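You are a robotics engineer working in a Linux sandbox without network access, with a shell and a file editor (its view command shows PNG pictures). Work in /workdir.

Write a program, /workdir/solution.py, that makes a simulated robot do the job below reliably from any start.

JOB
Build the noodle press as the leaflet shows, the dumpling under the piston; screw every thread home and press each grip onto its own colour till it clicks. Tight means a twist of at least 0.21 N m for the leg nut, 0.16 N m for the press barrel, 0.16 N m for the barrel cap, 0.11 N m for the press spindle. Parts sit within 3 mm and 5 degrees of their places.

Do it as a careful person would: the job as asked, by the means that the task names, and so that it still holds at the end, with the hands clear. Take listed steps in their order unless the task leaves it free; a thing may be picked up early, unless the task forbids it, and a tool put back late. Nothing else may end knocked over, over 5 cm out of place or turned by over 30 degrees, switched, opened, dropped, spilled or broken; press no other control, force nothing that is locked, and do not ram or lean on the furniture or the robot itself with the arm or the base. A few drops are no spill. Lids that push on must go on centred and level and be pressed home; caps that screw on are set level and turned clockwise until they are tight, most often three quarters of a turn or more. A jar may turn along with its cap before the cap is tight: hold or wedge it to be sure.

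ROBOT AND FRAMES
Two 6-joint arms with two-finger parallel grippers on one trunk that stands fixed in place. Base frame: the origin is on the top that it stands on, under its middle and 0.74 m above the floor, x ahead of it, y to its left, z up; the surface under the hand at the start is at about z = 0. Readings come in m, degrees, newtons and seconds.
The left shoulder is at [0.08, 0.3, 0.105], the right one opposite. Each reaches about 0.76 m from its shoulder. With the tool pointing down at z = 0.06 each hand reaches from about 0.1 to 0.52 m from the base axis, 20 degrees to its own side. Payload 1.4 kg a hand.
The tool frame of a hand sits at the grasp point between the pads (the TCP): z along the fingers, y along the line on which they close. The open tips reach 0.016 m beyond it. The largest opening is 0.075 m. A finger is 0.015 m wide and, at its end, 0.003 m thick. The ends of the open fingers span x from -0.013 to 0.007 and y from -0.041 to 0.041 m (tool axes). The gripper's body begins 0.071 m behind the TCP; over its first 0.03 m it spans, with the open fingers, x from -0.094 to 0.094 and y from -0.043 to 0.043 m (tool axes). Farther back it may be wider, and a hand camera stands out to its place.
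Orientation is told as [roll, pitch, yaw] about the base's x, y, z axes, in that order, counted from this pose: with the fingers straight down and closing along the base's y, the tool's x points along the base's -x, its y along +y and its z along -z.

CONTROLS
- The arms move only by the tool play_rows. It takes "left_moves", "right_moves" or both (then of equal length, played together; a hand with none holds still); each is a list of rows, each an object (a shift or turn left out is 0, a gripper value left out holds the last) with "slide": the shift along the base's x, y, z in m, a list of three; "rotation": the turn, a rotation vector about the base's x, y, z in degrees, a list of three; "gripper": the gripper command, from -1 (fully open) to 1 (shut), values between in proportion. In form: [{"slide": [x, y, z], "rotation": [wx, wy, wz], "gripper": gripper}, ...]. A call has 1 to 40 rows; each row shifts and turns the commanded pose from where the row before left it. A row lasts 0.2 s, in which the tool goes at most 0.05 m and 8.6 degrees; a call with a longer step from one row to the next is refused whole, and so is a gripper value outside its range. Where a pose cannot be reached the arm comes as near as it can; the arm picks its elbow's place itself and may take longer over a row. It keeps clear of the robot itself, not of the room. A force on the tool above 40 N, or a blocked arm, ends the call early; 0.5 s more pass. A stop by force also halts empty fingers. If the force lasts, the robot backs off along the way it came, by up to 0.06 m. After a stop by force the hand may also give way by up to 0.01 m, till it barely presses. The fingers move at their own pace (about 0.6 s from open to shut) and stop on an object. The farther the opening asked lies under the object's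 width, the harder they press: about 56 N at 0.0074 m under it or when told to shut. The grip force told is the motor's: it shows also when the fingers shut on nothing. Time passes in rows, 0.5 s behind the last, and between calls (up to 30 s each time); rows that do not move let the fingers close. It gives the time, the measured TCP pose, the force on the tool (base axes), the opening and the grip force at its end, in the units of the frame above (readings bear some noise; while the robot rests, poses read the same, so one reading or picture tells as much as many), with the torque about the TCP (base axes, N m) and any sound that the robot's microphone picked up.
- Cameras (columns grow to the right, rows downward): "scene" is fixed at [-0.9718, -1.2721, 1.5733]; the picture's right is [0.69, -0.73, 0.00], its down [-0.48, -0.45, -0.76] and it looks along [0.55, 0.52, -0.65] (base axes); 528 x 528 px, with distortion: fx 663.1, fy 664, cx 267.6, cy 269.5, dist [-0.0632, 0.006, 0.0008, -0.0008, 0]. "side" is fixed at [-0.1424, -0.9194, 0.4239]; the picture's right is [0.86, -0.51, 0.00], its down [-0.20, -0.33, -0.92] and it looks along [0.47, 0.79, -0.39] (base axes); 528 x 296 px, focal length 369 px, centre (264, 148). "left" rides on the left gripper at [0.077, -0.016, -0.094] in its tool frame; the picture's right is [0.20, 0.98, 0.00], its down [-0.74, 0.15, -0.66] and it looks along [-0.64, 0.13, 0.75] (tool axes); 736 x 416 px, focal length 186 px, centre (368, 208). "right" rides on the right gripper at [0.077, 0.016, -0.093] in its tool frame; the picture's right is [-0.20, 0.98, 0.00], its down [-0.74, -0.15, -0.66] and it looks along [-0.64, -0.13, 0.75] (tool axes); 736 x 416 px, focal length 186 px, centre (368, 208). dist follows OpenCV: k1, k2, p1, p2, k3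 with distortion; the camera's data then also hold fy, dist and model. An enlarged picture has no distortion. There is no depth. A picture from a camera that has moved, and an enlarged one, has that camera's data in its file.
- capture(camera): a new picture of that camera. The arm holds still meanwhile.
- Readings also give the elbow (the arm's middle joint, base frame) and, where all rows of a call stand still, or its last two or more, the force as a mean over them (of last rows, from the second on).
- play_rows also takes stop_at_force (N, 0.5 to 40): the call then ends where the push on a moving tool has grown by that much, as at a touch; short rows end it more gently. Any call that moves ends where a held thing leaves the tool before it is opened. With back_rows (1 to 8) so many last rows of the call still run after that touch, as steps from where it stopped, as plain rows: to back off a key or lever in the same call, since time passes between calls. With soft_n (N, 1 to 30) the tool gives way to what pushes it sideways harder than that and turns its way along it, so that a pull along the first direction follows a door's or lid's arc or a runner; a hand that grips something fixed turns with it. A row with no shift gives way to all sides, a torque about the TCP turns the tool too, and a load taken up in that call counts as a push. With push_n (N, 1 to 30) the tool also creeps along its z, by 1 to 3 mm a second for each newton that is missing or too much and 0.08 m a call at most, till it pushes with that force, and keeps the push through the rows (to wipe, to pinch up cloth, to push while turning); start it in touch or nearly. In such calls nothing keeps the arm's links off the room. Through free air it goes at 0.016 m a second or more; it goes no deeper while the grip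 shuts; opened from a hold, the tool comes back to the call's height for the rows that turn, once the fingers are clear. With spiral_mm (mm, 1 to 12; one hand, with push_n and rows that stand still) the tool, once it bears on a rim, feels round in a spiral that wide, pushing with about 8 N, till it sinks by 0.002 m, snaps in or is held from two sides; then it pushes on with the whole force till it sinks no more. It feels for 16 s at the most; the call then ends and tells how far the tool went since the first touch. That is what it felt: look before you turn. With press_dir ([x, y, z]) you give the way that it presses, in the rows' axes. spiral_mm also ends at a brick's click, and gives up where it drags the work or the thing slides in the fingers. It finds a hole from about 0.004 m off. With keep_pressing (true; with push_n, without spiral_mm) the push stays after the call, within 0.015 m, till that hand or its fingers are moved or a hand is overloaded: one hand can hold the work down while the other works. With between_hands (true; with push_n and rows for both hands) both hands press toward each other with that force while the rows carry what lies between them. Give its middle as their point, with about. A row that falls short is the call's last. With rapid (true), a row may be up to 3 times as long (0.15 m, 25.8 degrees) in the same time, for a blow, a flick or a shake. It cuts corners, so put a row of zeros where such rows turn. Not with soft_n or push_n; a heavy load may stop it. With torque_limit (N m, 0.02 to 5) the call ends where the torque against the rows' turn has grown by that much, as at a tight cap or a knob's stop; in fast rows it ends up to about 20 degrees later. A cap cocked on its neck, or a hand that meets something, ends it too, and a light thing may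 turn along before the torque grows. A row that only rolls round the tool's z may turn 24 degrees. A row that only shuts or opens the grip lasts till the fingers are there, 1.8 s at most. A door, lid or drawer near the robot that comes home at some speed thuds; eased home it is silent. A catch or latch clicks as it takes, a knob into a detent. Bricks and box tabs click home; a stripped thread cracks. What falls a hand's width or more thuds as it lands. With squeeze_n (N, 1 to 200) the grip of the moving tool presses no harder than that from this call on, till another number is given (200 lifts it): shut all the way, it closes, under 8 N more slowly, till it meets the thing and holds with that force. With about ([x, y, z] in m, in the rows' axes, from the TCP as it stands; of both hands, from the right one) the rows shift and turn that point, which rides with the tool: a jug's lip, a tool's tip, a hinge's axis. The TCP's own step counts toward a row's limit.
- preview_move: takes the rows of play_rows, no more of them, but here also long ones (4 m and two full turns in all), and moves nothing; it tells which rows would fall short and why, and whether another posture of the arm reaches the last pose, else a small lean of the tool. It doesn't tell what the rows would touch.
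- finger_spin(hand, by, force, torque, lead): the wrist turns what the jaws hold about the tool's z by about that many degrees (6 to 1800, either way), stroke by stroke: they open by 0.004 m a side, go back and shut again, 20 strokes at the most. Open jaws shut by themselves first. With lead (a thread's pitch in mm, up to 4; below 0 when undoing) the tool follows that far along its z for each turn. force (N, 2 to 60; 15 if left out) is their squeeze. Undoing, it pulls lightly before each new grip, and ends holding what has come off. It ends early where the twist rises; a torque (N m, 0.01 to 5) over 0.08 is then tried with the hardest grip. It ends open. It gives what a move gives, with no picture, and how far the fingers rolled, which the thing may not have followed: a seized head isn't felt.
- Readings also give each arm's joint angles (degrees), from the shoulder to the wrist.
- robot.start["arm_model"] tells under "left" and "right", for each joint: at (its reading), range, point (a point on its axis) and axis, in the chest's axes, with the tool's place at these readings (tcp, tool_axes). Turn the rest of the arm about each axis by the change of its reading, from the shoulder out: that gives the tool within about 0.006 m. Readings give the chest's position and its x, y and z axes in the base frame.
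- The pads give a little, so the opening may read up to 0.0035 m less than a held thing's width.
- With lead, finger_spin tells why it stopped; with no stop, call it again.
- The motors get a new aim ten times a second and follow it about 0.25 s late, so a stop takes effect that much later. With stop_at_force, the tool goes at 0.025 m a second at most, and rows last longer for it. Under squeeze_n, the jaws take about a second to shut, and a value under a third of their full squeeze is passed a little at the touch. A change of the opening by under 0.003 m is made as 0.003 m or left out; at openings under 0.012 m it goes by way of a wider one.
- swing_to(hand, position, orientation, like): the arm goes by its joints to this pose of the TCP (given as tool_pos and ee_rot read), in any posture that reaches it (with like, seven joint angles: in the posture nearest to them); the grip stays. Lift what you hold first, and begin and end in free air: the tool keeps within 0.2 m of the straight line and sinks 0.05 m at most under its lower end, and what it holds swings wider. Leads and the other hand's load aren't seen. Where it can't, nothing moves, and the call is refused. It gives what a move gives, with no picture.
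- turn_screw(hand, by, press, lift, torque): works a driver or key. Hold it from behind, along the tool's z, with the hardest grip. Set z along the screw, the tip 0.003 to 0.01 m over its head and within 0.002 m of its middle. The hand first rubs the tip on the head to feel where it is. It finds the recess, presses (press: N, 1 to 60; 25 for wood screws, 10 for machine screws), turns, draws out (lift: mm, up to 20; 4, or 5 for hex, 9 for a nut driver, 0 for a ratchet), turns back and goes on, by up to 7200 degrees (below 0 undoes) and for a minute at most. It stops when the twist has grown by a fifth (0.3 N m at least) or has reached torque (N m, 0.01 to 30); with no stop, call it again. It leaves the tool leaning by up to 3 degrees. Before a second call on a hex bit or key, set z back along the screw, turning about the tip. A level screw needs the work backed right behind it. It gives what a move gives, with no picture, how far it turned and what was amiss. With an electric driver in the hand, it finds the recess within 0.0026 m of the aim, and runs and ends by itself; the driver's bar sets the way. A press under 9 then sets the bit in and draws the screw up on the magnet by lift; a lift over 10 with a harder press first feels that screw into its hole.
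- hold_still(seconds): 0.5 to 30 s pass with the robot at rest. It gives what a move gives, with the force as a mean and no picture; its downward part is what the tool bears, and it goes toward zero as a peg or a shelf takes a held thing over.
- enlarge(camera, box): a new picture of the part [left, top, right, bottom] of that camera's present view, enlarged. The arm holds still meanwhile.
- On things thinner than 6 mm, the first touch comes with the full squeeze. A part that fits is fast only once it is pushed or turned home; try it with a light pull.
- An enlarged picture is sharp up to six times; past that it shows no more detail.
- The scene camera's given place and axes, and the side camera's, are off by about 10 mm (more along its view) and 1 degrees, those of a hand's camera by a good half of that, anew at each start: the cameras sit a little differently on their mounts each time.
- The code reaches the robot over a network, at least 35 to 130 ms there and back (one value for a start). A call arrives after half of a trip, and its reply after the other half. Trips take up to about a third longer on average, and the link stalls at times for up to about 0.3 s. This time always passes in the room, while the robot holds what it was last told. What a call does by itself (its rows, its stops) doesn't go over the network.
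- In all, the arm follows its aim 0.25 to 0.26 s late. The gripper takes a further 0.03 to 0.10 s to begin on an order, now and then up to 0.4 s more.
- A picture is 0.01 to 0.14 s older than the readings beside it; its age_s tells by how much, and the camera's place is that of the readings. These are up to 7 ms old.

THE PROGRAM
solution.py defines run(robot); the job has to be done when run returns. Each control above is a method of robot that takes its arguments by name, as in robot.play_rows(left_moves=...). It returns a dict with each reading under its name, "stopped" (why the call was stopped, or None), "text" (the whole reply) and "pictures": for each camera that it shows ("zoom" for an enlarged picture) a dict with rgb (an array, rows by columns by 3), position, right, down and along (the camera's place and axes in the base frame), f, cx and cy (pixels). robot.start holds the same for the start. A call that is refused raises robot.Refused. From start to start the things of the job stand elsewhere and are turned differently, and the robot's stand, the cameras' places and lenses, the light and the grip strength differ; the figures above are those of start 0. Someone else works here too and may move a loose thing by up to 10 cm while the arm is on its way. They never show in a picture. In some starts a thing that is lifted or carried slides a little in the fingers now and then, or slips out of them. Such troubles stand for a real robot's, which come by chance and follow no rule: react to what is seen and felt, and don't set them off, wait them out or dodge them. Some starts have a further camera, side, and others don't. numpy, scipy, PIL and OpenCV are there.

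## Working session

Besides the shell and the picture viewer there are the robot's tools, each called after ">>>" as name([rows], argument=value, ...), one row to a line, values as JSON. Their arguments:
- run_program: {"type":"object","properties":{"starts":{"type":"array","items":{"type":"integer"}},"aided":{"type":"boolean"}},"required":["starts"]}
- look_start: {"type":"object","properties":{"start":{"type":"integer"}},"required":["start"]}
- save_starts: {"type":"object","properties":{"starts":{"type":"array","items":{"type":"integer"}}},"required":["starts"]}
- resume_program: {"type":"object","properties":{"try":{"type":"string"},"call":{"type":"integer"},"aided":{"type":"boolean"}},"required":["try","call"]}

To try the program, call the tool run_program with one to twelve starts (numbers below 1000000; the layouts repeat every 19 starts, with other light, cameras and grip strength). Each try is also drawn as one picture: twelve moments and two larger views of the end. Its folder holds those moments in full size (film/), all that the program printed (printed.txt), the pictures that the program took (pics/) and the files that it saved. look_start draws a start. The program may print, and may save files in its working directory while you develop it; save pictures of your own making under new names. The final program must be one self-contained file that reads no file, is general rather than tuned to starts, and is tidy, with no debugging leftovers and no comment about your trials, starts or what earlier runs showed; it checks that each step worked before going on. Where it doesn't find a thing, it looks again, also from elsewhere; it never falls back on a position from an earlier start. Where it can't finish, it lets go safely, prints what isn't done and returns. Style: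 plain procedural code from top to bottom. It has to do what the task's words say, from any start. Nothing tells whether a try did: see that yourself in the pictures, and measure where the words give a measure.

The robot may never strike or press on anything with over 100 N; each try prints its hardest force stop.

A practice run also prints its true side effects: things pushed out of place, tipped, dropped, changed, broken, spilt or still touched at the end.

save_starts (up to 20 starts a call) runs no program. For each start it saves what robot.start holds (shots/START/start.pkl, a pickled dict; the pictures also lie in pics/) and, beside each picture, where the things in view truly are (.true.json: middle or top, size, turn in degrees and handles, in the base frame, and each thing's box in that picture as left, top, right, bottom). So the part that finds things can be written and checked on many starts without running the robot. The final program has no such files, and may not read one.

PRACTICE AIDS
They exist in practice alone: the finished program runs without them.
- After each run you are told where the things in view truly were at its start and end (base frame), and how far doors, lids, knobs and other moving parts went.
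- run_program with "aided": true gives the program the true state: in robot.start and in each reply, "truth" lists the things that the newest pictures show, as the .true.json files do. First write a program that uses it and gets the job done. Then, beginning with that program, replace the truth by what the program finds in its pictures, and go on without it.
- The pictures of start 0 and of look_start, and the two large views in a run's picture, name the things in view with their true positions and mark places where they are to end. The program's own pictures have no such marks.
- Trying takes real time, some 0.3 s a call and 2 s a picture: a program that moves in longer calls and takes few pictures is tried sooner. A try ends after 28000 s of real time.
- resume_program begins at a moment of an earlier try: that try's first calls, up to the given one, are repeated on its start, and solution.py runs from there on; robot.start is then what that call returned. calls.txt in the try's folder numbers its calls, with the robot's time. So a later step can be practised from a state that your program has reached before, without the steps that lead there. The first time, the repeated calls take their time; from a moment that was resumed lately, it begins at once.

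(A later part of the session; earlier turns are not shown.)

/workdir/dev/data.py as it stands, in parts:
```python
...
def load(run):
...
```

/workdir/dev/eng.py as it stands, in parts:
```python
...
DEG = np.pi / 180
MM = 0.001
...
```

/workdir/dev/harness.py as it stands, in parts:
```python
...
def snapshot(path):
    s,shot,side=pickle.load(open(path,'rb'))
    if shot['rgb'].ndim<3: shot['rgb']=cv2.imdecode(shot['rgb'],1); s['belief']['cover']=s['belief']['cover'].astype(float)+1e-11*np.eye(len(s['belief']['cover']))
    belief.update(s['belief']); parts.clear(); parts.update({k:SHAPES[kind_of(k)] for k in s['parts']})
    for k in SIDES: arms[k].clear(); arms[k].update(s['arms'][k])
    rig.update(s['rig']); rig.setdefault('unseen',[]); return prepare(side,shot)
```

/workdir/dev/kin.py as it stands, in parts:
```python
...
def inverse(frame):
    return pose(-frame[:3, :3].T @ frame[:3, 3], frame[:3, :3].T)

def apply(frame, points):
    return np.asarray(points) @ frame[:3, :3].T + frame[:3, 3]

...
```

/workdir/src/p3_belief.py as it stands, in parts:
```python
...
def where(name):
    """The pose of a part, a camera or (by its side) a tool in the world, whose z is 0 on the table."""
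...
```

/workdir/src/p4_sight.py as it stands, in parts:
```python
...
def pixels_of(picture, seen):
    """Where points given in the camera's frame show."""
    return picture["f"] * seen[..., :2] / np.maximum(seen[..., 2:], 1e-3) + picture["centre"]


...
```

```bash
cd /workdir && awk '/\[1499 t2207\]/,/cap: it is not where it was put/' runs/104_start10/trace.txt | cut -c1-190 | tail -40; grep -h " pull " runs/104_start*/trace.txt | awk '{print $4}' | sort | uniq -c
```

```text
   [1572 t2302] height 4.9
   [1574 t2311] wind 144/145 tilt 16 z166.3 F[-1 -1  1] T0.06 g61.6 [([0.327, 0.289], 103.0, 0, 0.166)]
   [1576 t2319] wind 144/145 tilt 15 z165.4 F[-3 -1  0] T0.08 g60.5 [([0.327, 0.29], -41.0, 0, 0.165)]
   [1577 t2319] height 3.3
   [1579 t2328] wind 149/150 tilt 16 z164.6 F[-1 -1 -1] T0.06 g61.4 [([0.327, 0.29], 168.0, 0, 0.164)]
   [1581 t2335] wind 149/150 tilt 16 z163.8 F[-2 -2  0] T0.06 g61.1 [([0.327, 0.29], 19.0, 0, 0.163)]
   [1582 t2335] height 1.6
   [1584 t2344] wind 149/150 tilt 15 z162.8 F[-1  0  1] T0.05 g60.5 [([0.327, 0.29], -132.0, 0, 0.162)]
   [1586] stopped in row 5 (left hand): the torque grew by the amount asked; the commanded pose is now the measured one
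   [1586 t2350] wind 43/155 tilt 16 z162.6 F[-2  0  0] T-0.22 g61.8 [([0.327, 0.29], -173.0, 0, 0.162)]
   [1588 t2350] height 0.4
   [1589 t2353] tighten cap [-3.0, -173.0, 145.0, -93.0]
   [1591 t2356] wind 1/3 tilt 15 z162.4 F[ 4 -2  4] T0.30 g61.0 [([0.326, 0.29], -174.0, 0, 0.162)]
   [1592 t2357] wind 3/3 tilt 15 z162.4 F[ 3 -2  7] T0.28 g61.0 [([0.326, 0.29], -177.0, 1, 0.162)]
   [1593 t2359] wind 3/3 tilt 15 z162.4 F[-1 -1  1] T0.28 g61.0 [([0.324, 0.291], -180.0, 1, 0.162)]
   [1594 t2360] wind 3/3 tilt 15 z162.4 F[-2 -1  1] T0.26 g61.0 [([0.322, 0.291], 177.0, 1, 0.162)]
   [1595 t2361] wind 3/3 tilt 14 z162.4 F[ 3 -3  2] T0.26 g61.0 [([0.319, 0.291], 174.0, 0, 0.162)]
   [1596 t2363] wind 3/3 tilt 14 z162.4 F[-1 -2 -2] T0.22 g61.0 [([0.316, 0.291], 171.0, 0, 0.162)]
   [1597 t2364] wind 2/3 tilt 13 z162.3 F[ 1 -2  1] T0.29 g61.0 [([0.314, 0.292], 169.0, 0, 0.162)]
   [1598 t2365] wind 3/3 tilt 12 z162.3 F[-3  0  0] T0.32 g61.0 [([0.311, 0.293], 166.0, 0, 0.162)]
   [1599 t2367] wind 3/3 tilt 12 z162.3 F[ 1 -2  1] T0.34 g61.0 [([0.31, 0.294], 164.0, 0, 0.161)]
   [1600 t2368] wind 3/3 tilt 11 z162.3 F[ 0 -1  1] T0.34 g61.0 [([0.308, 0.295], 160.0, 1, 0.161)]
   [1601 t2370] wind 3/3 tilt 11 z162.3 F[0 0 3] T0.34 g61.0 [([0.308, 0.297], 158.0, 1, 0.161)]
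   [1602 t2371] wind 3/3 tilt 10 z162.3 F[-2  0 -1] T0.33 g61.0 [([0.307, 0.298], 155.0, 1, 0.16)]
   [1603 t2372] wind 3/3 tilt 10 z162.2 F[0 0 2] T0.37 g61.0 [([0.306, 0.3], 152.0, 1, 0.16)]
   [1604 t2374] wind 3/3 tilt 9 z162.2 F[-5  0 -1] T0.43 g61.0 [([0.305, 0.301], 150.0, 2, 0.16)]
   [1605 t2375] wind 4/3 tilt 8 z162.2 F[-3  1  1] T0.38 g61.0 [([0.305, 0.303], 146.0, 2, 0.159)]
   [1606 t2376] wind 3/3 tilt 8 z162.2 F[ 0 -1  0] T0.23 g61.0 [([0.305, 0.305], 143.0, 2, 0.159)]
   [1607 t2378] wind 3/3 tilt 8 z162.2 F[-4  0  0] T0.30 g61.0 [([0.306, 0.306], 140.0, 2, 0.159)]
   [1608 t2379] wind 3/3 tilt 7 z162.2 F[-3  0  0] T0.29 g61.0 [([0.307, 0.308], 137.0, 2, 0.159)]
   [1609 t2380] wind 3/3 tilt 7 z162.1 F[-4  0  1] T0.37 g61.0 [([0.308, 0.309], 135.0, 2, 0.159)]
   [1610 t2382] wind 3/3 tilt 6 z162.1 F[-3 -1  0] T0.29 g61.0 [([0.308, 0.311], 132.0, 2, 0.159)]
   [1610 t2382] tightened False twist 0.37 F[-3 -1  0] T0.29 g61.0 [-3.0, 132.0, 100.0, -93.0]
   [1615] stopped in row 7 (left hand): the force on the tool passed its limit at 64 N (the readings are from after the stop); the commanded pose is now the measured one
cap: the hand met something
   [1617 t2393] looked from elsewhere base 0.68 [([0.337, 0.294], -93.0, 0, 0.0)]
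   [1621 t2399] looked from elsewhere cap 0.12 []
   [1624 t2402] looked from elsewhere cap 0.14 []
   [1626 t2405] looked from elsewhere cap 0.18 []
cap: it is not where it was put
     20 False
    183 True
```

```bash
cd /workdir && grep -n -B3 -A4 "pull False" runs/104_start10/trace.txt | cut -c1-170 | head -60; grep -n "DONE barrel\|tightened\|DONE piston" runs/104_start10/trace.txt | cut -c1-150
```

```text
239-   [858 t1218] pull True [ 0.7  1.8  0.9 -2.4] F[2 0 3] T-0.03 g54.4 [([0.338, 0.293, 0.018], -94.0, 0, [0.0, 0.036])]
240-   [861 t1222] height 0.5
241-   [862 t1229] wind -159/-160 tilt 15 z95.4 F[-3  1 -4] T-0.04 g54.6 [([0.338, 0.292], -4.0, 1, 0.094)]
242:   [866 t1234] pull False [1.5 2.6 2.7] F[-2  1 -6] T-0.01 g54.6 [([0.338, 0.293, 0.018], -94.0, 0, [0.0, 0.036])]
243-[868 t1236] set down barrel
244-   [874 t1247] lowered [-3.5  4.3  0.1  0.1  0.2] F[0 1 0] T-0.03 g54.2 [([0.171, 0.57], 7.0, 0, 0.0)]
245-[878 t1251] DONE barrel REMOVED [([0.171, 0.57], 7.0, 0, 0.0)]
246-== [878] barrel  sim 1251 real 1424 (waiting 1342)
--
317-[1082 t1586] found barrel [0.331 0.295 0.101] lean 2 [([0.333, 0.293], 5.0, 2, 0.1)]
318-   [1090 t1598] height 5.8
319-   [1091 t1605] wind -170/-170 tilt 16 z102.4 F[-2  1 -2] T-0.01 g54.7 [([0.334, 0.293], 174.0, 2, 0.101)]
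320:   [1095 t1610] pull False [3.9 3.  2.6] F[-3  1 -6] T-0.01 g54.7 [([0.337, 0.294, 0.018], -93.0, 0, [0.0, 0.036])]
321-[1097 t1612] set down barrel
322-   [1103 t1622] lowered [1.2 2.  0.3 0.1 0.3] F[2 1 4] T0.01 g54.7 [([0.087, 0.57], -173.0, 0, 0.0)]
323-[1107 t1626] DONE barrel REMOVED [([0.087, 0.57], -173.0, 0, 0.0)]
324-== [1107] barrel  sim 1626 real 1943 (waiting 1844)
--
400-   [1359 t1999] pull True [ 1.2  0.5  0.  -0.8] F[-6  3  2] T0.01 g54.2 [([0.337, 0.294, 0.018], -93.0, 0, [0.0, 0.036])]
401-   [1362 t2003] height 5.6
402-   [1363 t2010] wind -165/-165 tilt 15 z100.6 F[-3  1 -5] T-0.04 g54.2 [([0.337, 0.293], -150.0, 0, 0.1)]
403:   [1367 t2015] pull False [2.2 1.8 1.9] F[-1  1 -4] T-0.03 g54.2 [([0.337, 0.294, 0.018], -93.0, 0, [0.0, 0.036])]
404-[1369 t2017] set down barrel
405-   [1376 t2028] lowered [-2.8 -0.3 -0.2  0.2 -0.4] F[ 0 -4  6] T0.01 g54.2 [([0.089, 0.576], -129.0, 0, 0.0)]
406-[1380 t2032] DONE barrel REMOVED [([0.089, 0.576], -129.0, 0, 0.0)]
407-== [1380] barrel  sim 2032 real 2446 (waiting 2317)
90:   [432 t556] tightened True twist 0.54 F[-3 -2  0] T0.53 g26.2 [-1.0, 97.0, 156.0, -94.0]
140:   [601 t772] tightened True twist 0.58 F[-5 -3 -1] T0.56 g25.0 [-3.0, 97.0, 156.0, -94.0]
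176:   [668 t915] tightened True twist 0.61 F[-5 -3  1] T0.60 g25.4 [-3.0, 97.0, 156.0, -94.0]
205:   [749 t1042] tightened True twist 0.52 F[-6 -2  0] T0.52 g54.7 [-3.0, 97.0, 133.0, -94.0]
206:[752 t1046] DONE barrel  [([0.337, 0.294], 133.0, 0, 0.094)]
245:[878 t1251] DONE barrel REMOVED [([0.171, 0.57], 7.0, 0, 0.0)]
275:   [956 t1376] tightened True twist 0.83 F[-6 -2  0] T0.84 g53.8 [-3.0, 97.0, -41.0, -94.0]
276:[959 t1380] DONE barrel  [([0.337, 0.294], -41.0, 0, 0.094)]
323:[1107 t1626] DONE barrel REMOVED [([0.087, 0.57], -173.0, 0, 0.0)]
359:   [1202 t1766] tightened True twist 0.63 F[-3 -3 -3] T0.63 g53.8 [-3.0, 97.0, 124.0, -93.0]
360:[1205 t1770] DONE barrel  [([0.337, 0.294], 124.0, 0, 0.094)]
406:[1380 t2032] DONE barrel REMOVED [([0.089, 0.576], -129.0, 0, 0.0)]
439:   [1464 t2160] tightened True twist 0.53 F[-7 -3  0] T0.51 g54.6 [-3.0, 97.0, 173.0, -93.0]
440:[1467 t2164] DONE barrel  [([0.337, 0.294], 173.0, 0, 0.094)]
456:[1536 t2254] DONE piston  [([0.327, 0.29], -23.0, 0, 0.133)]
497:   [1610 t2382] tightened False twist 0.37 F[-3 -1  0] T0.29 g61.0 [-3.0, 132.0, 100.0, -93.0]
```

```bash
cd /workdir && sed -n '214,243p;440,466p' runs/104_start10/trace.txt | cut -c1-170
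```

```text
   [789 t1088] looked from elsewhere dumpling 1.00 [([0.338, 0.297], 44.0, 0, 0.097)]
[789 t1088] ASKEW [-0.9  3.3] truth [  1.   3. -18.] 0
[789 t1088] DONE dumpling  [([0.338, 0.297], 44.0, 0, 0.097)]
== [789] dumpling  sim 1088 real 1130 (waiting 1053)
dumpling: it has landed askew
   [796 t1101] height 0.0
   [797 t1108] wind -170/-170 tilt 15 z95.2 F[-4  3 -4] T-0.10 g54.1 [([0.337, 0.293], -59.0, 0, 0.095)]
   [802 t1114] pull True [ 1.   0.6  0.2 -0.2] F[-2  3 -3] T0.00 g54.1 [([0.338, 0.293, 0.018], -94.0, 0, [0.0, 0.037])]
   [807 t1120] height 1.0
   [808 t1127] wind -169/-170 tilt 15 z96.1 F[-3  3  0] T-0.05 g54.6 [([0.337, 0.293], 111.0, 0, 0.096)]
   [813 t1133] pull True [ 0.6  0.5  0.2 -0.6] F[-5  4  0] T0.02 g54.6 [([0.338, 0.294, 0.018], -94.0, 0, [0.0, 0.036])]
   [816 t1137] height 2.5
   [817 t1144] wind -165/-165 tilt 15 z97.6 F[-4  3 -2] T-0.05 g53.9 [([0.338, 0.293], -84.0, 1, 0.097)]
   [822 t1150] pull True [ 0.8  0.2  0.2 -0.6] F[0 5 2] T-0.04 g53.9 [([0.338, 0.294, 0.018], -94.0, 0, [0.0, 0.036])]
   [825 t1154] height 3.0
   [826 t1161] wind -165/-165 tilt 16 z98.2 F[-5  3  0] T-0.07 g54.9 [([0.338, 0.292], 80.0, 1, 0.098)]
   [831 t1168] pull True [ 0.5  0.4  0.4 -0.5] F[-2  3  3] T-0.09 g54.9 [([0.338, 0.293, 0.018], -94.0, 0, [0.0, 0.037])]
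   [834 t1172] height 3.6
   [835 t1178] wind -159/-160 tilt 23 z98.5 F[-2  3 -2] T-0.06 g54.4 [([0.337, 0.293], -121.0, 0, 0.099)]
   [840 t1184] pull True [ 0.9  0.3  0.2 -0.5] F[-2  1  2] T0.02 g54.4 [([0.338, 0.293, 0.018], -94.0, 0, [0.0, 0.036])]
   [843 t1188] height 4.5
   [844 t1195] wind -159/-160 tilt 15 z99.5 F[-2  2 -2] T-0.06 g54.6 [([0.337, 0.293], 39.0, 0, 0.1)]
   [849 t1201] pull True [ 0.8  0.3  0.1 -0.5] F[1 3 0] T-0.04 g54.6 [([0.338, 0.293, 0.018], -94.0, 0, [0.0, 0.036])]
   [852 t1205] height 5.5
   [853 t1212] wind -160/-160 tilt 15 z100.4 F[0 1 1] T-0.05 g54.4 [([0.337, 0.293], -160.0, 0, 0.1)]
   [858 t1218] pull True [ 0.7  1.8  0.9 -2.4] F[2 0 3] T-0.03 g54.4 [([0.338, 0.293, 0.018], -94.0, 0, [0.0, 0.036])]
   [861 t1222] height 0.5
   [862 t1229] wind -159/-160 tilt 15 z95.4 F[-3  1 -4] T-0.04 g54.6 [([0.338, 0.292], -4.0, 1, 0.094)]
   [866 t1234] pull False [1.5 2.6 2.7] F[-2  1 -6] T-0.01 g54.6 [([0.338, 0.293, 0.018], -94.0, 0, [0.0, 0.036])]
[868 t1236] set down barrel
[1467 t2164] DONE barrel  [([0.337, 0.294], 173.0, 0, 0.094)]
== [1467] barrel  sim 2164 real 2609 (waiting 2473)
[1467 t2164] take dumpling left cost 1.20 placing 1.17 tilt 23 [ 0.201  0.516 -0.   ]
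   [1483 t2182] fit [-1.   0.1 86.8 -0.3  0.1] [-1.6  0.1 87.3 -0.3  0.1] F[-1  0 -4] T-0.02 g35.4 [([0.336, 0.293], 119.0, 180, 0.184)]
   [1491 t2193] lowered [ 0.6  1.6 -1.3  0.3  0.3] F[0 0 0] T0.03 g35.4 [([0.337, 0.296], 119.0, 179, 0.151)]
   [1491 t2193] entered [ 0.6  1.6 54.7  0.3  0.3] F[0 0 0] T0.03 g35.4
   [1497 t2202] dumpling match 1.00 [-2.   1.3  3.1]
   [1499 t2207] dumpling match 1.00 [-1.8  1.3  3.2]
   [1499 t2207] looked from elsewhere dumpling 1.00 [([0.328, 0.287], 77.0, 180, 0.097)]
[1499 t2207] lies true [-1.8  1.3] truth [  1.  -2. -18.] 180
[1499 t2207] DONE dumpling  [([0.328, 0.287], 77.0, 180, 0.097)]
== [1499] dumpling  sim 2207 real 2651 (waiting 2512)
[1499 t2207] take piston left cost 3.19 placing 1.17 tilt 38 [ 0.308 -0.24  -0.   ]
   [1520 t2233] fit [ 1.2 -0.7 49.2  0.3 -0.2] [ 1.6  0.  48.8  0.4 -0.3] F[ 0 -1  1] T0.06 g14.6 [([0.327, 0.291], -23.0, 0, 0.181)]
   [1532 t2250] lowered [ 0.6 -0.8 -1.7  0.6  0.3] F[ 0 -1  1] T-0.03 g14.6 [([0.328, 0.29], -23.0, 1, 0.133)]
   [1532 t2250] entered [ 0.6 -0.8  0.3  0.6  0.3] F[ 0 -1  1] T-0.03 g14.6
[1536 t2254] DONE piston  [([0.327, 0.29], -23.0, 0, 0.133)]
== [1536] piston  sim 2254 real 2704 (waiting 2561)
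[1536 t2254] take cap left cost 1.61 placing 1.11 tilt 23 [ 0.298 -0.06  -0.   ]
   [1557 t2277] fit [-0.8 -0.8 20.9  0.2 -0.4] [-0.6 -0.4 20.8  0.3 -0.6] F[-2  0 -4] T0.04 g30.7 [([0.327, 0.289], 176.0, 1, 0.182)]
   [1563 t2284] fit [ 0.2  1.4  9.  -0.4 -0.1] [ 0.1  1.   9.7 -0.7 -0.2] F[-3  0 13] T0.00 g30.6 [([0.326, 0.29], 176.0, 1, 0.171)]
   [1563 t2284] entered [ 0.1  1.   9.7 -0.7 -0.2] F[-3  0 13] T0.00 g30.6
   [1566 t2286] height 6.6
   [1569 t2294] wind 144/145 tilt 15 z168.0 F[-2 -1  0] T0.10 g61.1 [([0.327, 0.289], 32.0, 0, 0.167)]
   [1571 t2302] wind 144/145 tilt 15 z167.2 F[-3 -2  0] T0.08 g61.1 [([0.327, 0.289], -112.0, 0, 0.166)]
   [1572 t2302] height 4.9
   [1574 t2311] wind 144/145 tilt 16 z166.3 F[-1 -1  1] T0.06 g61.6 [([0.327, 0.289], 103.0, 0, 0.166)]
```

```bash
cd /workdir && python - <<'E'
import pickle,numpy as np
L=pickle.load(open('runs/104_start10/log.pkl','rb'))
for n,c,kw,d in L:
    if 1488<=n<=1502:
        t={ (x['name'],i):x for i,x in enumerate(d.get('truth') or [])}
        s=' '.join('%s%s/%s/%s'%(k[0].split()[-1][:4],v['centre'],v['yaw'],v['tilt']) for k,v in t.items() if k[0] in('press base','press barrel','press leg','press top plate'))
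        mv=[k for k in kw if 'moves' in k]
        print(n,c,mv,len(kw[mv[0]]) if mv else '',d.get('left_tool_pos'),d.get('left_ee_rot'),d.get('left_wrist_force'),d.get('left_finger_gap'),d.get('heard'),d.get('stopped'))
        if s: print('      ',s)
E
```

```text
1488 play_rows ['left_moves'] 4 [0.3333, 0.2968, 0.1989] [2.6, -23.8, -5.5] [2.1, 0.7, 1.1] 0.0354 None None
       base[0.337, 0.294, 0.018]/-93.0/0 leg[0.293, 0.227, 0.062]/-35.0/0 leg[0.417, 0.289, 0.062]/-95.0/0 leg[0.302, 0.365, 0.062]/-64.0/0 plat[0.357, 0.293, 0.092]/-93.0/0 barr[0.337, 0.294, 0.133]/173.0/0
1489 play_rows ['left_moves'] 4 [0.333, 0.297, 0.1946] [2.6, -23.7, -5.5] [1.3, -0.1, 0.8] 0.0354 None None
       base[0.337, 0.294, 0.018]/-93.0/0 leg[0.293, 0.227, 0.062]/-35.0/0 leg[0.417, 0.289, 0.062]/-95.0/0 leg[0.302, 0.365, 0.062]/-64.0/0 plat[0.357, 0.293, 0.092]/-93.0/0 barr[0.337, 0.294, 0.133]/173.0/0
1490 play_rows ['left_moves'] 4 [0.3326, 0.2978, 0.1893] [2.6, -23.6, -5.3] [1.6, 0.4, 2.0] 0.0354 None None
       base[0.337, 0.294, 0.018]/-93.0/0 leg[0.293, 0.227, 0.062]/-35.0/0 leg[0.417, 0.289, 0.062]/-95.0/0 leg[0.302, 0.365, 0.062]/-64.0/0 plat[0.357, 0.293, 0.092]/-93.0/0 barr[0.337, 0.294, 0.133]/173.0/0
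1491 play_rows ['left_moves'] 4 [0.333, 0.2977, 0.1886] [2.7, -23.6, -5.3] [0.1, -0.2, -0.1] 0.0354 None None
       base[0.337, 0.294, 0.018]/-93.0/0 leg[0.293, 0.227, 0.062]/-35.0/0 leg[0.417, 0.289, 0.062]/-95.0/0 leg[0.302, 0.365, 0.062]/-64.0/0 plat[0.357, 0.293, 0.092]/-93.0/0 barr[0.337, 0.294, 0.133]/173.0/0
1492 play_rows ['left_moves'] 2 [0.3344, 0.2965, 0.1903] [2.7, -24.0, -5.6] [1.3, 0.7, -0.7] 0.0354 None None
       base[0.337, 0.294, 0.018]/-93.0/0 leg[0.293, 0.227, 0.062]/-35.0/0 leg[0.417, 0.289, 0.062]/-95.0/0 leg[0.302, 0.365, 0.062]/-64.0/0 plat[0.357, 0.293, 0.092]/-93.0/0 barr[0.337, 0.294, 0.133]/173.0/0
1493 play_rows ['left_moves'] 2 [0.3341, 0.2955, 0.1904] [2.7, -24.1, -5.8] [-0.1, 0.6, 0.0] 0.0354 None None
       base[0.337, 0.294, 0.018]/-93.0/0 leg[0.293, 0.227, 0.062]/-35.0/0 leg[0.417, 0.289, 0.062]/-95.0/0 leg[0.302, 0.365, 0.062]/-64.0/0 plat[0.357, 0.293, 0.092]/-93.0/0 barr[0.337, 0.294, 0.133]/173.0/0
1494 play_rows ['left_moves'] 2 [0.3319, 0.2949, 0.1891] [2.7, -23.9, -5.8] [1.4, -0.1, 0.7] 0.0354 None None
       base[0.337, 0.294, 0.018]/-93.0/0 leg[0.293, 0.227, 0.062]/-35.0/0 leg[0.417, 0.289, 0.062]/-95.0/0 leg[0.302, 0.365, 0.062]/-64.0/0 plat[0.357, 0.293, 0.092]/-93.0/0 barr[0.337, 0.294, 0.133]/173.0/0
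1495 play_rows ['left_moves'] 1 [0.3321, 0.2948, 0.1891] [2.7, -23.9, -5.6] [-0.7, 1.3, -2.1] 0.0419 None None
       base[0.337, 0.294, 0.018]/-93.0/0 leg[0.293, 0.227, 0.062]/-35.0/0 leg[0.417, 0.289, 0.062]/-95.0/0 leg[0.302, 0.365, 0.062]/-64.0/0 plat[0.357, 0.293, 0.092]/-93.0/0 barr[0.337, 0.294, 0.133]/173.0/0
1496 play_rows ['left_moves'] 4 [0.3182, 0.2938, 0.2262] [2.1, -24.1, -5.1] [-0.1, -0.1, -2.4] 0.0462 None None
       base[0.337, 0.294, 0.018]/-93.0/0 leg[0.257, 0.25, 0.062]/-62.0/0 leg[0.395, 0.247, 0.062]/-123.0/0 leg[0.329, 0.368, 0.063]/-92.0/0 plat[0.344, 0.278, 0.093]/-121.0/0 barr[0.326, 0.288, 0.133]/145.0/0
1497 enlarge []  None None None None None None
       base[0.337, 0.294, 0.018]/-93.0/0 leg[0.257, 0.251, 0.062]/-62.0/0 leg[0.396, 0.248, 0.062]/-123.0/0 leg[0.329, 0.369, 0.062]/-92.0/0 plat[0.344, 0.279, 0.092]/-121.0/0 barr[0.327, 0.289, 0.133]/145.0/0
1498 play_rows ['left_moves'] 15 [0.309, 0.3348, 0.21] [-17.7, 8.3, 90.4] [1.0, 0.7, 0.7] 0.0462 None None
       base[0.337, 0.294, 0.018]/-93.0/0 leg[0.257, 0.251, 0.062]/-62.0/0 leg[0.396, 0.248, 0.062]/-123.0/0 leg[0.329, 0.369, 0.062]/-92.0/0 plat[0.344, 0.279, 0.092]/-121.0/0 barr[0.327, 0.289, 0.133]/145.0/0
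1499 enlarge []  None None None None None None
       base[0.337, 0.294, 0.018]/-93.0/0 leg[0.257, 0.251, 0.062]/-62.0/0 leg[0.396, 0.248, 0.062]/-123.0/0 leg[0.329, 0.369, 0.062]/-92.0/0 plat[0.344, 0.279, 0.092]/-121.0/0 barr[0.327, 0.289, 0.133]/145.0/0
1500 play_rows ['left_moves'] 1 [0.3088, 0.334, 0.21] [-17.5, 8.4, 90.4] [-1.5, -0.5, -1.1] 0.0302 None None
       base[0.337, 0.294, 0.018]/-93.0/0 leg[0.257, 0.251, 0.062]/-62.0/0 leg[0.396, 0.248, 0.062]/-123.0/0 leg[0.329, 0.369, 0.062]/-92.0/0 plat[0.344, 0.279, 0.092]/-121.0/0 barr[0.327, 0.289, 0.133]/145.0/0
1501 play_rows ['left_moves'] 12 [0.4296, 0.1425, 0.2281] [-28.2, -22.7, 21.7] [-2.8, 2.0, -1.8] 0.0302 None None
       base[0.337, 0.294, 0.018]/-93.0/0 leg[0.257, 0.251, 0.062]/-62.0/0 leg[0.396, 0.248, 0.062]/-123.0/0 leg[0.329, 0.369, 0.062]/-92.0/0 plat[0.344, 0.279, 0.092]/-121.0/0 barr[0.327, 0.289, 0.133]/145.0/0
1502 play_rows ['left_moves'] 13 [0.2949, -0.2239, 0.0721] [3.7, -40.4, -75.0] [-1.8, 4.1, -0.8] 0.0302 None None
       base[0.337, 0.294, 0.018]/-93.0/0 leg[0.257, 0.251, 0.062]/-62.0/0 leg[0.396, 0.248, 0.062]/-123.0/0 leg[0.329, 0.369, 0.062]/-92.0/0 plat[0.344, 0.279, 0.092]/-121.0/0 barr[0.327, 0.289, 0.133]/145.0/0
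```

```bash
cd /workdir && cat dev/dudrop.py | head -40; grep -n "^PAD" src/*.py; cat > dev/dudrop2.py <<'E'
import pickle,glob,numpy as np,sys
for f in sorted(glob.glob('/workdir/runs/*/log.pkl')):
    if int(f.split('/')[-2][:3])<int(sys.argv[1]): continue
    try: L=pickle.load(open(f,'rb'))
    except Exception: continue
    def get(d,w): 
        r=[t for t in d.get('truth') or [] if t['name']==w]; return r[0] if r else None
    prev=None
    for i,(n,c,kw,d) in enumerate(L):
        du,ba=get(d,'rice dumpling'),get(d,'press barrel')
        if not du or not ba: continue
        rel=(np.array(du['centre'])-ba['centre'])*1000
        if prev is not None and np.hypot(*prev[0][:2])<6 and prev[0][2]>25 and rel[2]<0 and np.hypot(*rel[:2])<6:
            side='left' if 'left_moves' in kw else 'right'
            fin=[(get(x[3],'rice dumpling'),get(x[3],'press barrel')) for x in L[i:i+4]]; fin=[x for x in fin if x[0] and x[1]][-1]
            fr=(np.array(fin[0]['centre'])-fin[1]['centre'])*1000
            print(f.split('/')[-2],n,'before',prev[0].round(0),'tilt',prev[1],'gap %.1f->%.1f'%(prev[2].get(side+'_finger_gap',0)*1000,d.get(side+'_finger_gap',0)*1000),'dt %.1f'%(d['t']-prev[2]['t']),'after %.1f'%np.hypot(*fr[:2]),fin[0]['tilt'],'dyaw',fin[0]['yaw']-prev[3])
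        prev=(rel,du['tilt'],d if 'left_tool_pos' in d else prev[2] if prev else d,du['yaw'])
E
python dev/dudrop2.py 90
```

```text
from harness import *
import glob
for run in sys.argv[1:]:
  for d in sorted(glob.glob('/workdir/runs/%s*'%run)):
    try: log=pickle.load(open(d+'/log.pkl','rb'))
    except Exception: continue
    last=None
    for n,c,kw,r in log:
        T={t['name']:t for t in r.get('truth') or []}
        if 'press barrel' not in T or 'rice dumpling' not in T: continue
        D=T['rice dumpling']; o=(np.array(D['centre'])-T['press barrel']['centre'])*1000
        if np.hypot(*o[:2])>10: continue
        if D['centre'][2]>.15: last=n,o,D,r if 'left_tool_pos' in r else last[3] if last else r
        elif last:
            side='left' if 'left_moves' in kw else 'right'; R=read_tool(last[3],side)[:3,:3]
            y=R[:2,1]/length(R[:2,1]); x=np.array([y[1],-y[0]]); x*=np.sign(x@R[:2,0]); m=(o-last[1])[:2]
            s=sorted(f for f in glob.glob(d+'/s[0-9]*.pkl') if int(f[-8:-4])<n)[-1]; st=pickle.load(open(s,'rb'))[0]
            h=apply(inverse(st['belief']['value']['dumpling']),PAD)/MM
            print(d.split('/')[-1],'tooltilt %3.0f sidetilt %.1f pad %s gap %.1f->%.1f tilt %d | moved x %.1f y %.1f yaw %d'%(np.degrees(np.arcsin(R[2,0])),np.degrees(R[2,1]),h.round(1),last[3][side+'_finger_gap']*1000,r[side+'_finger_gap']*1000,last[2]['tilt'],m@x,m@y,D['yaw']-last[2]['yaw']),r.get('heard')); break
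src/p2_shapes.py:134:PAD = np.array([0, 0, 9 * MM])
091_start9 1054 before [ 0.  0. 36.] tilt 0 gap 34.8->46.8 dt 1.0 after 0.0 0 dyaw 0.0
095_start10 648 before [ 0.  0. 35.] tilt 1 gap 37.0->43.8 dt 1.0 after 0.0 0 dyaw 0.0
095_start13 718 before [ 1.  0. 35.] tilt 0 gap 36.4->43.2 dt 1.1 after 1.4 0 dyaw 0.0
096_start15 646 before [ 1.  1. 37.] tilt 0 gap 34.8->46.8 dt 1.1 after 1.0 0 dyaw -1.0
097_start11 714 before [ 1. -1. 35.] tilt 1 gap 36.6->46.7 dt 1.0 after 3.6 0 dyaw 5.0
100_start18 670 before [ 0.  0. 35.] tilt 1 gap 34.9->43.9 dt 1.0 after 0.0 0 dyaw 0.0
101_start0 795 before [ 2.  0. 35.] tilt 1 gap 34.5->46.6 dt 0.8 after 2.0 0 dyaw 4.0
101_start12 640 before [ 1.  2. 37.] tilt 1 gap 36.7->46.7 dt 0.8 after 2.0 0 dyaw -2.0
101_start8 780 before [-1. -1. 36.] tilt 0 gap 34.6->46.6 dt 1.0 after 3.6 0 dyaw 4.0
102_start1 744 before [ 0.  0. 35.] tilt 0 gap 34.4->46.3 dt 1.0 after 3.2 0 dyaw 1.0
102_start12 725 before [ 0.  0. 36.] tilt 0 gap 36.6->46.6 dt 0.8 after 0.0 0 dyaw 0.0
102_start13 802 before [ 1.  0. 34.] tilt 0 gap 35.1->42.4 dt 5.6 after 1.4 0 dyaw 0.0
102_start14 607 before [ 0.  0. 36.] tilt 0 gap 35.2->42.5 dt 1.0 after 0.0 0 dyaw 0.0
102_start16 662 before [ 1.  0. 35.] tilt 0 gap 35.7->46.9 dt 1.0 after 1.0 0 dyaw 0.0
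102_start18 672 before [ 0.  0. 35.] tilt 0 gap 35.5->46.4 dt 1.0 after 1.4 0 dyaw 0.0
102_start2 819 before [-1.  0. 35.] tilt 0 gap 36.5->42.9 dt 1.1 after 0.0 0 dyaw 0.0
102_start9 745 before [ 0. -1. 35.] tilt 0 gap 35.6->43.9 dt 0.9 after 3.0 0 dyaw 1.0
104_start0 1008 before [-2. -1. 37.] tilt 0 gap 35.7->42.7 dt 1.0 after 2.8 0 dyaw -15.0
104_start10 785 before [ 0. -1. 37.] tilt 0 gap 36.6->46.7 dt 0.9 after 3.2 0 dyaw 1.0
104_start10 997 before [-1. -1. 55.] tilt 55 gap 36.8->46.7 dt 1.0 after 1.0 63 dyaw -5.0
104_start10 1296 before [ 0.  0. 37.] tilt 180 gap 35.7->46.6 dt 1.0 after 2.8 180 dyaw -3.0
104_start10 1495 before [-1.  0. 36.] tilt 180 gap 35.4->41.9 dt 5.6 after 2.2 180 dyaw -41.0
104_start17 792 before [ 1.  1. 38.] tilt 0 gap 34.7->46.9 dt 1.0 after 1.4 0 dyaw 0.0
104_start17 1004 before [ 1.  1. 55.] tilt 55 gap 36.6->46.5 dt 1.0 after 1.0 94 dyaw -100.0
104_start17 1618 before [ 1. -1. 38.] tilt 180 gap 35.0->46.9 dt 1.0 after 2.2 180 dyaw -1.0
104_start17 1884 before [ 1.  1. 38.] tilt 180 gap 35.0->45.9 dt 1.0 after 2.8 180 dyaw -2.0
104_start17 2098 before [ 1.  1. 38.] tilt 180 gap 35.3->43.9 dt 1.0 after 4.1 180 dyaw 0.0
104_start17 2304 before [ 1.  0. 38.] tilt 180 gap 36.3->46.5 dt 0.8 after 3.6 180 dyaw 6.0
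104_start4 763 before [ 0.  2. 37.] tilt 0 gap 36.8->46.8 dt 1.1 after 2.0 0 dyaw 0.0
104_start4 989 before [ 0.  0. 53.] tilt 54 gap 36.8->46.8 dt 1.0 after 0.0 56 dyaw 2.0
104_start4 1488 before [ 0. -1. 37.] tilt 0 gap 36.0->47.0 dt 1.1 after 1.0 0 dyaw 0.0
104_start6 852 before [ 1.  0. 37.] tilt 0 gap 36.5->43.2 dt 1.0 after 1.4 0 dyaw -1.0
104_start7 745 before [ 0. -1. 38.] tilt 0 gap 36.7->44.0 dt 0.7 after 0.0 0 dyaw 0.0
104_start7 978 before [-1.  2. 57.] tilt 56 gap 36.7->46.7 dt 0.9 after 1.0 126 dyaw -181.0
```

```bash
cd /workdir && sed -n 80,100p dev/harness.py; cat dev/sh.py; grep -n "take dumpling" runs/104_start17/trace.txt | cut -c1-120; grep "dumpling" runs/104_start17/matches.txt | awk '$2=="dumpling"' | cut -c1-30 | tr '\n' ' ' | cut -c1-3000
```

```text
    s,shot,side=pickle.load(open(path,'rb'))
    if shot['rgb'].ndim<3: shot['rgb']=cv2.imdecode(shot['rgb'],1); s['belief']['cover']=s['belief']['cover'].astype(float)+1e-11*np.eye(len(s['belief']['cover']))
    belief.update(s['belief']); parts.clear(); parts.update({k:SHAPES[kind_of(k)] for k in s['parts']})
    for k in SIDES: arms[k].clear(); arms[k].update(s['arms'][k])
    rig.update(s['rig']); rig.setdefault('unseen',[]); return prepare(side,shot)
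# usage: sh.py run cols [numbers or a-b ...]  -> pics/a.png overlays drawn from snapshots
from harness import *
import glob
run=(glob.glob('/workdir/runs/'+sys.argv[1]) or sorted(glob.glob('/workdir/runs/%s*'%sys.argv[1])))[-1]; cols=int(sys.argv[2])
fs=sorted(glob.glob(run+'/s[0-9]*.pkl')); sel=[]
for a in sys.argv[3:]:
    lo,hi=(map(int,a.split('-')) if '-' in a else (int(a),int(a)))
    sel+=[f for f in fs if lo<=int(f[-8:-4])<=hi]
ims=[]
for f in sel[:24]:
    i=np.ascontiguousarray(overlay(snapshot(f))[:,:,::-1]); size={1:(736,416),2:(736,416),3:(480,271)}.get(cols,(400,226))
    i=cv2.resize(i,size,interpolation=cv2.INTER_AREA)
    cv2.putText(i,f[-8:-4],(5,20),0,.6,(255,255,255),2); ims.append(i)
h,w=ims[0].shape[:2]; rows=-(-len(ims)//cols)
W=np.zeros((rows*h,cols*w,3),np.uint8)
for k,i in enumerate(ims): W[k//cols*h:k//cols*h+h,k%cols*w:k%cols*w+w]=i
cv2.imwrite('/workdir/pics/a.png',W); print(run,len(ims),'of',len(sel),W.shape)
221:[724 t1097] take dumpling left cost -0.06 placing -0.13 tilt 8 [0.42  0.225 0.   ]
224:[756 t1139] take dumpling right cost 1.27 placing 1.25 tilt 23 [ 0.162 -0.007  0.   ]
263:[889 t1352] take dumpling right cost 0.25 placing -0.02 tilt 15 [ 0.356 -0.227  0.097]
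292:[967 t1480] take dumpling right cost 1.26 placing 1.24 tilt 23 [ 0.162 -0.047  0.   ]
346:[1142 t1770] take dumpling right cost 0.41 placing 0.12 tilt 15 [ 0.315 -0.249  0.097]
378:[1244 t1858] take dumpling right cost 0.73 placing 0.04 tilt 8 [ 0.314 -0.249  0.097]
403:[1353 t1958] take dumpling right cost 0.92 placing 0.18 tilt 15 [ 0.314 -0.249  0.097]
420:[1439 t2039] take dumpling right cost 2.35 placing 0.62 tilt 82 [ 0.325 -0.262  0.121]
428:[1465 t2075] take dumpling right cost 2.44 placing 0.77 tilt 75 [ 0.327 -0.26   0.121]
455:[1554 t2210] take dumpling right cost 1.92 placing 1.26 tilt 37 [ 0.156 -0.559  0.021]
458:[1585 t2249] take dumpling right cost 1.50 placing 1.31 tilt 23 [ 0.2   -0.449  0.   ]
507:[1749 t2506] take dumpling right cost 0.40 placing 0.14 tilt 15 [ 0.313 -0.248  0.097]
534:[1846 t2645] take dumpling right cost 1.50 placing 1.31 tilt 23 [ 0.2   -0.446  0.   ]
573:[1979 t2854] take dumpling right cost 0.35 placing 0.08 tilt 15 [ 0.314 -0.249  0.098]
600:[2066 t2987] take dumpling right cost 1.43 placing 1.31 tilt 23 [ 0.219 -0.451  0.   ]
640:[2190 t3187] take dumpling right cost 0.25 placing -0.02 tilt 15 [ 0.314 -0.249  0.097]
667:[2275 t3315] take dumpling right cost 1.34 placing 1.31 tilt 23 [ 0.141 -0.571  0.   ]
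[731] dumpling 0.86 [735] dumpling 0.95 [742] dumpling 0.97 [744] dumpling 0.98 [747] dumpling 0.95 [753] dumpling 0.90 [763] dumpling 0.83 [767] dumpling 0.92 [772] dumpling 1.00 [775] dumpling 0.80 [894] dumpling 0.74 plate 0.82 [897] dumpling 0.94 plate 0.79 [901] dumpling 0.96 plate 0.80 [903] dumpling 0.75 plate 0.74 [907] dumpling 0.92 [913] dumpling 0.91 [972] dumpling 0.85 [975] dumpling 0.95 [980] dumpling 0.97 [983] dumpling 0.78 [1147] dumpling 0.14 plate 0.6 [1249] dumpling 0.32 plate 0.6 [1358] dumpling 0.36 plate 0.8 [1432] dumpling 0.92 plate 0.7 [1443] dumpling 0.89 plate 0.8 [1446] dumpling 0.87 plate 0.8 [1451] dumpling 0.53 plate 0.7 [1465] dumpling 0.97 plate 0.8 [1469] dumpling 0.83 plate 0.8 [1473] dumpling 0.81 plate 0.7 [1477] dumpling 0.77 plate 0.7 [1479] dumpling 0.82 plate 0.8 [1482] dumpling 0.90 cap 0.76 [1488] dumpling 0.96 [1561] dumpling 0.93 cap 0.78  [1564] dumpling 0.96 spindle 0 [1570] dumpling 0.96 spindle 0 [1572] dumpling 0.96 spindle 0 [1577] dumpling 1.00 [1583] dumpling 0.99 [1592] dumpling 0.93 [1595] dumpling 0.96 cap 0.92 [1600] dumpling 0.98 cap 0.97 [1603] dumpling 0.91 base 0.63 [1755] dumpling 0.67 plate 0.8 [1758] dumpling 0.88 plate 0.7 [1763] dumpling 0.98 plate 0.7 [1765] dumpling 0.89 plate 0.8 [1770] dumpling 0.91 cap 0.90 [1777] dumpling 0.86 [1853] dumpling 0.94 [1857] dumpling 0.97 cap 0.91 [1863] dumpling 1.00 cap 0.90 [1866] dumpling 0.89 base 0.64 [1985] dumpling 0.64 plate 0.8 [1989] dumpling 0.90 plate 0.8 [1993] dumpling 0.94 plate 0.8 [1995] dumpling 0.82 plate 0.8 [1998] dumpling 0.94 cap 0.68 [2005] dumpling 0.84 [2072] dumpling 0.83 cap 1.00 [2076] dumpling 0.92 cap 0.86 [2080] dumpling 0.94 cap 0.87 [2082] dumpling 1.00 cap 0.73 [2196] dumpling 0.80 plate 0.7 [2200] dumpling 0.90 plate 0.6 [2206] dumpling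 0.92 plate 0.7 [2208] dumpling 0.89 plate 0.8 [2211] dumpling 0.93 piston 0. [2217] dumpling 0.85 [2280] dumpling 0.81 [2282] dumpling 0.92 [2287] dumpling 0.93 piston 0. [2289] dumpling 0.98 piston 0. 
```

```bash
cd /workdir && mkdir -p pics && cat > dev/raw.py <<'E'
# usage: raw.py rundir cols calls... -> pics/a.png (no overlay)
import sys,pickle,cv2,numpy as np
ims=[]
for n in sys.argv[3:]:
    s=pickle.load(open('/workdir/runs/%s/s%04d.pkl'%(sys.argv[1],int(n)),'rb'))[1]; i=cv2.imdecode(s['rgb'],1)[:,:,::-1].copy()
    i=cv2.resize(i,(480,271),interpolation=cv2.INTER_AREA); cv2.putText(i,n,(5,20),0,.6,(255,255,255),2); ims.append(i)
c=int(sys.argv[2]); ims+=[0*ims[0]]*(-len(ims)%c)
cv2.imwrite('/workdir/pics/a.png',np.vstack([np.hstack(ims[k:k+c]) for k in range(0,len(ims),c)]))
E
python dev/raw.py 104_start17 3 913 972 753 1777 1853 1583 1488 1561 1432
```

```text
(no output)
```

View /workdir/pics/a.png

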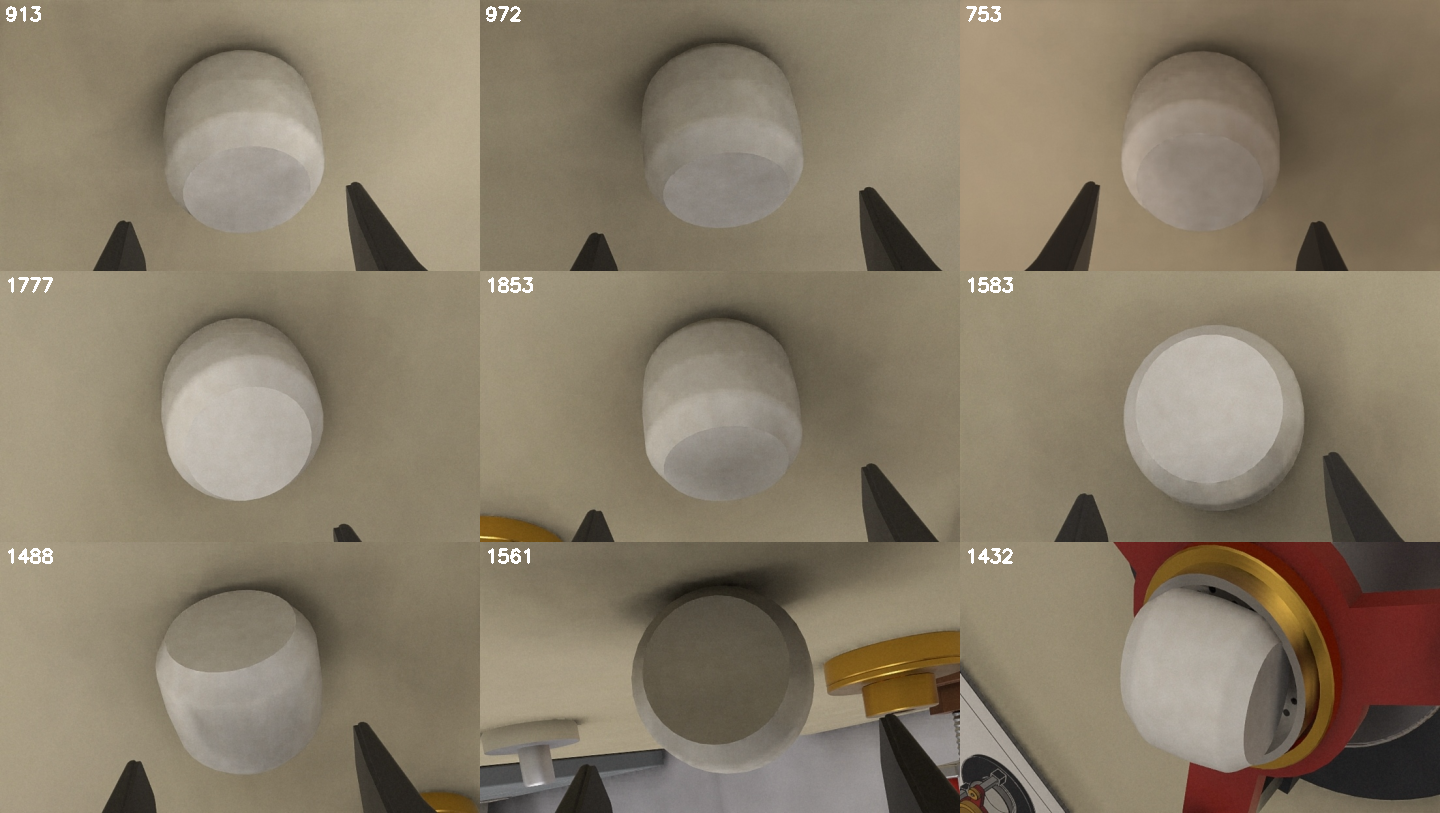

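```bash
cd /workdir/dev && cat > /tmp/m.py <<'E'
import sys; sys.path.insert(0,'/workdir/dev')
from harness import *
from scipy.ndimage import map_coordinates
def radius(run,n):
    f='/workdir/runs/%s/s%04d.pkl'%(run,n); pic=snapshot(f); g=cv2.imdecode(pickle.load(open(f,'rb'))[1]['rgb'],0).astype(float); g=cv2.GaussianBlur(g,(0,0),1)
    W=where('dumpling'); cam=where(pic['side']+' camera'); z=.036 if apply(inverse(W),cam[:3,3])[2]>.018 else 0
    a=np.arange(0,360,3)*DEG; r=np.arange(13,18.5,.05)*MM
    P=np.stack([np.outer(np.cos(a),r),np.outer(np.sin(a),r),np.full((len(a),len(r)),z)],-1)
    px=pixels_of(pic,apply(inverse(cam)@W,P.reshape(-1,3))); v=map_coordinates(g,px.T[::-1],order=1).reshape(len(a),-1)
    d=np.abs(np.gradient(v,axis=1)); rr=r[d.argmax(1)]/MM; w=d.max(1)**2
    A=np.c_[np.ones(len(a)),np.cos(a),np.sin(a)]; x=np.r_[np.median(rr),0,0]
    for _ in range(8):
        ww=np.sqrt(np.minimum(w,np.median(w))/(1+((rr-A@x)/.15)**2)); x=np.linalg.lstsq(A*ww[:,None],rr*ww,rcond=None)[0]
    return round(x[0],2)
print('up',[radius('104_start17',n) for n in (731,735,753,763,767,894,897,913,972,975)])
print('down',[radius('104_start17',n) for n in (1583,1592,1595,1755,1758,1777,1853,1857,1985,1989,2005,2072,2217,2280)])
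E
python /tmp/m.py; python - <<'E'
import json,glob
for f in glob.glob('/workdir/shots/0/pics/*scene*.true.json'):
    d=json.load(open(f)); d=d if isinstance(d,list) else d.get('things',d)
    for t in d:
        if 'dumpling' in str(t): print(t)
E
```

```text
up [np.float64(15.93), np.float64(15.9), np.float64(16.02), np.float64(16.11), np.float64(15.96), np.float64(15.99), np.float64(15.93), np.float64(16.13), np.float64(16.01), np.float64(15.98)]
down [np.float64(16.14), np.float64(16.04), np.float64(15.99), np.float64(15.98), np.float64(15.91), np.float64(16.11), np.float64(16.05), np.float64(15.99), np.float64(15.94), np.float64(15.89), np.float64(16.05), np.float64(16.06), np.float64(16.16), np.float64(16.05)]
{'name': 'rice dumpling', 'centre': [0.484, 0.149, 0.02], 'size': [0.042, 0.042, 0.036], 'yaw': 95.0, 'tilt': 8, 'foot_top_z': [-0.002, 0.042], 'box': [247, 228, 258, 241]}
```

```bash
cd /workdir && cat dev/exp_drop.py; ls runs | grep ^103; head -c 1500 runs/103_start16/printed.txt; ls runs/103_start16 | head
```

```text
import sys; sys.path.insert(0,'/workdir/dev')
from traced import *
import contextlib
_go=eng.grasps_of
def go(entries):
    t,w,d=_go(entries); a=np.abs(lean(t@DOWNWARD)/DEG-H['tilt']); k=a<8
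    return t[k],w[k],d[k]*0+a[k]/30
def T(word):
    t=[t for t in H['truth'] if word in t['name']]
    return np.r_[np.array(t[0]['centre'])*1000,t[0]['yaw'],t[0]['tilt']] if t else np.full(5,np.nan)
def work(robot):
    H['last']=robot.start; H['truth']=robot.start.get('truth',[]); H['show']=0
    wake(robot); assert eng.get_ready(); eng.grasps_of=go
    rng=np.random.default_rng(int(1e4*abs(robot.start['left_tool_pos'][2]))); out=[]
    for k in range(N):
        try:
            h,extra,H['tilt']=rng.choice(HEIGHTS),rng.choice(EXTRAS),rng.choice(TILTS)
            eng.GRASPS['dumpling']=[((0,0),(h,),42,(0,),0,0)]; rig['unrest']=.2
            if 'dumpling' not in parts: rig['floor']=.1; eng.find('dumpling','base',seats_of('dumpling',3))
            rig['floor']=0; drop=85-h
            seats=raised((3+drop)*MM)@likenesses('nut'); goals=where('die')@seats
            plan=plan_move('dumpling',goals,.02)
            if plan is None:
                eng.grasps_of=_go
                try: p=plan_rescue('dumpling'); eng.take('dumpling',p); eng.put_aside(p['side'],'dumpling')
                finally: eng.grasps_of=go
                continue
            side=plan['side']; eng.take('dumpling',plan)
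            if lean(belief['value']['dumpling'])<np.pi/2: turn_round('dumpling')
            seat=seats[eng.hover(side,'dumpling',goals,.01)]
            for _ in range(2):
                inspect(side,'die','dumpling'); settle(side,tool_for('dumpling',where('die')@seat))
            a,d0,g0=T('dumpling'),T('die'),arms[side]['gap']; pad=apply(inverse(belief['value']['dumpling']),PAD)/MM; R=where(side)[:3,:3]
            attach('dumpling','die'); release(side,extra); g1=arms[side]['gap']
            believe('dumpling',raised(-drop*MM)@seat,spread(2,.5,.5,1),'die'); m=inspect(side,'die','dumpling')
            b,d1=T('dumpling'),T('die'); y=R[:2,1]/length(R[:2,1]); x=np.array([y[1],-y[0]]); x*=np.sign(x@R[:2,0])
            v=(where('dumpling')-where('die'))[:2,3]/MM
            out.append(dict(h=h,extra=extra,tilt=H['tilt'],a=a,b=b,d0=d0,d1=d1,pad=pad,x=x,y=y,v=v,g0=g0,g1=g1,m=m,R=R)); pickle.dump(out,open('drops.pkl','wb'))
            print('DROP',h,extra,H['tilt'],b-a,b-d1,v.round(1))
            eng.draw_back(side); doubt('die',spread(1,0,0,0)); eng.confirm(side,'dumpling'); attach('dumpling',None)
        except Exception as e:
            traceback.print_exc(file=sys.stdout) if not isinstance(e,Trouble) else print('trouble',e)
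            try: eng.recover()
            except Exception as e: print('again',e)
    eng.leave()
def release(side,extra): set_gap(side,(42+extra)*MM)
N=45; HEIGHTS=(25,27,29,31); EXTRAS=(4.5,20); TILTS=(22,37)
def run(robot):
    with open('trace.txt','w',buffering=1) as f, contextlib.redirect_stdout(f): guard(work)(robot)
    print(sum('DROP' in l for l in open('trace.txt')),'drops')
103_start1
103_start10
103_start13
103_start15
103_start16
103_start18
23 drops
c0214.pkl
c0215.pkl
c0216.pkl
c0217.pkl
c0218.pkl
c0219.pkl
c0220.pkl
c0221.pkl
c0222.pkl
c0223.pkl
```

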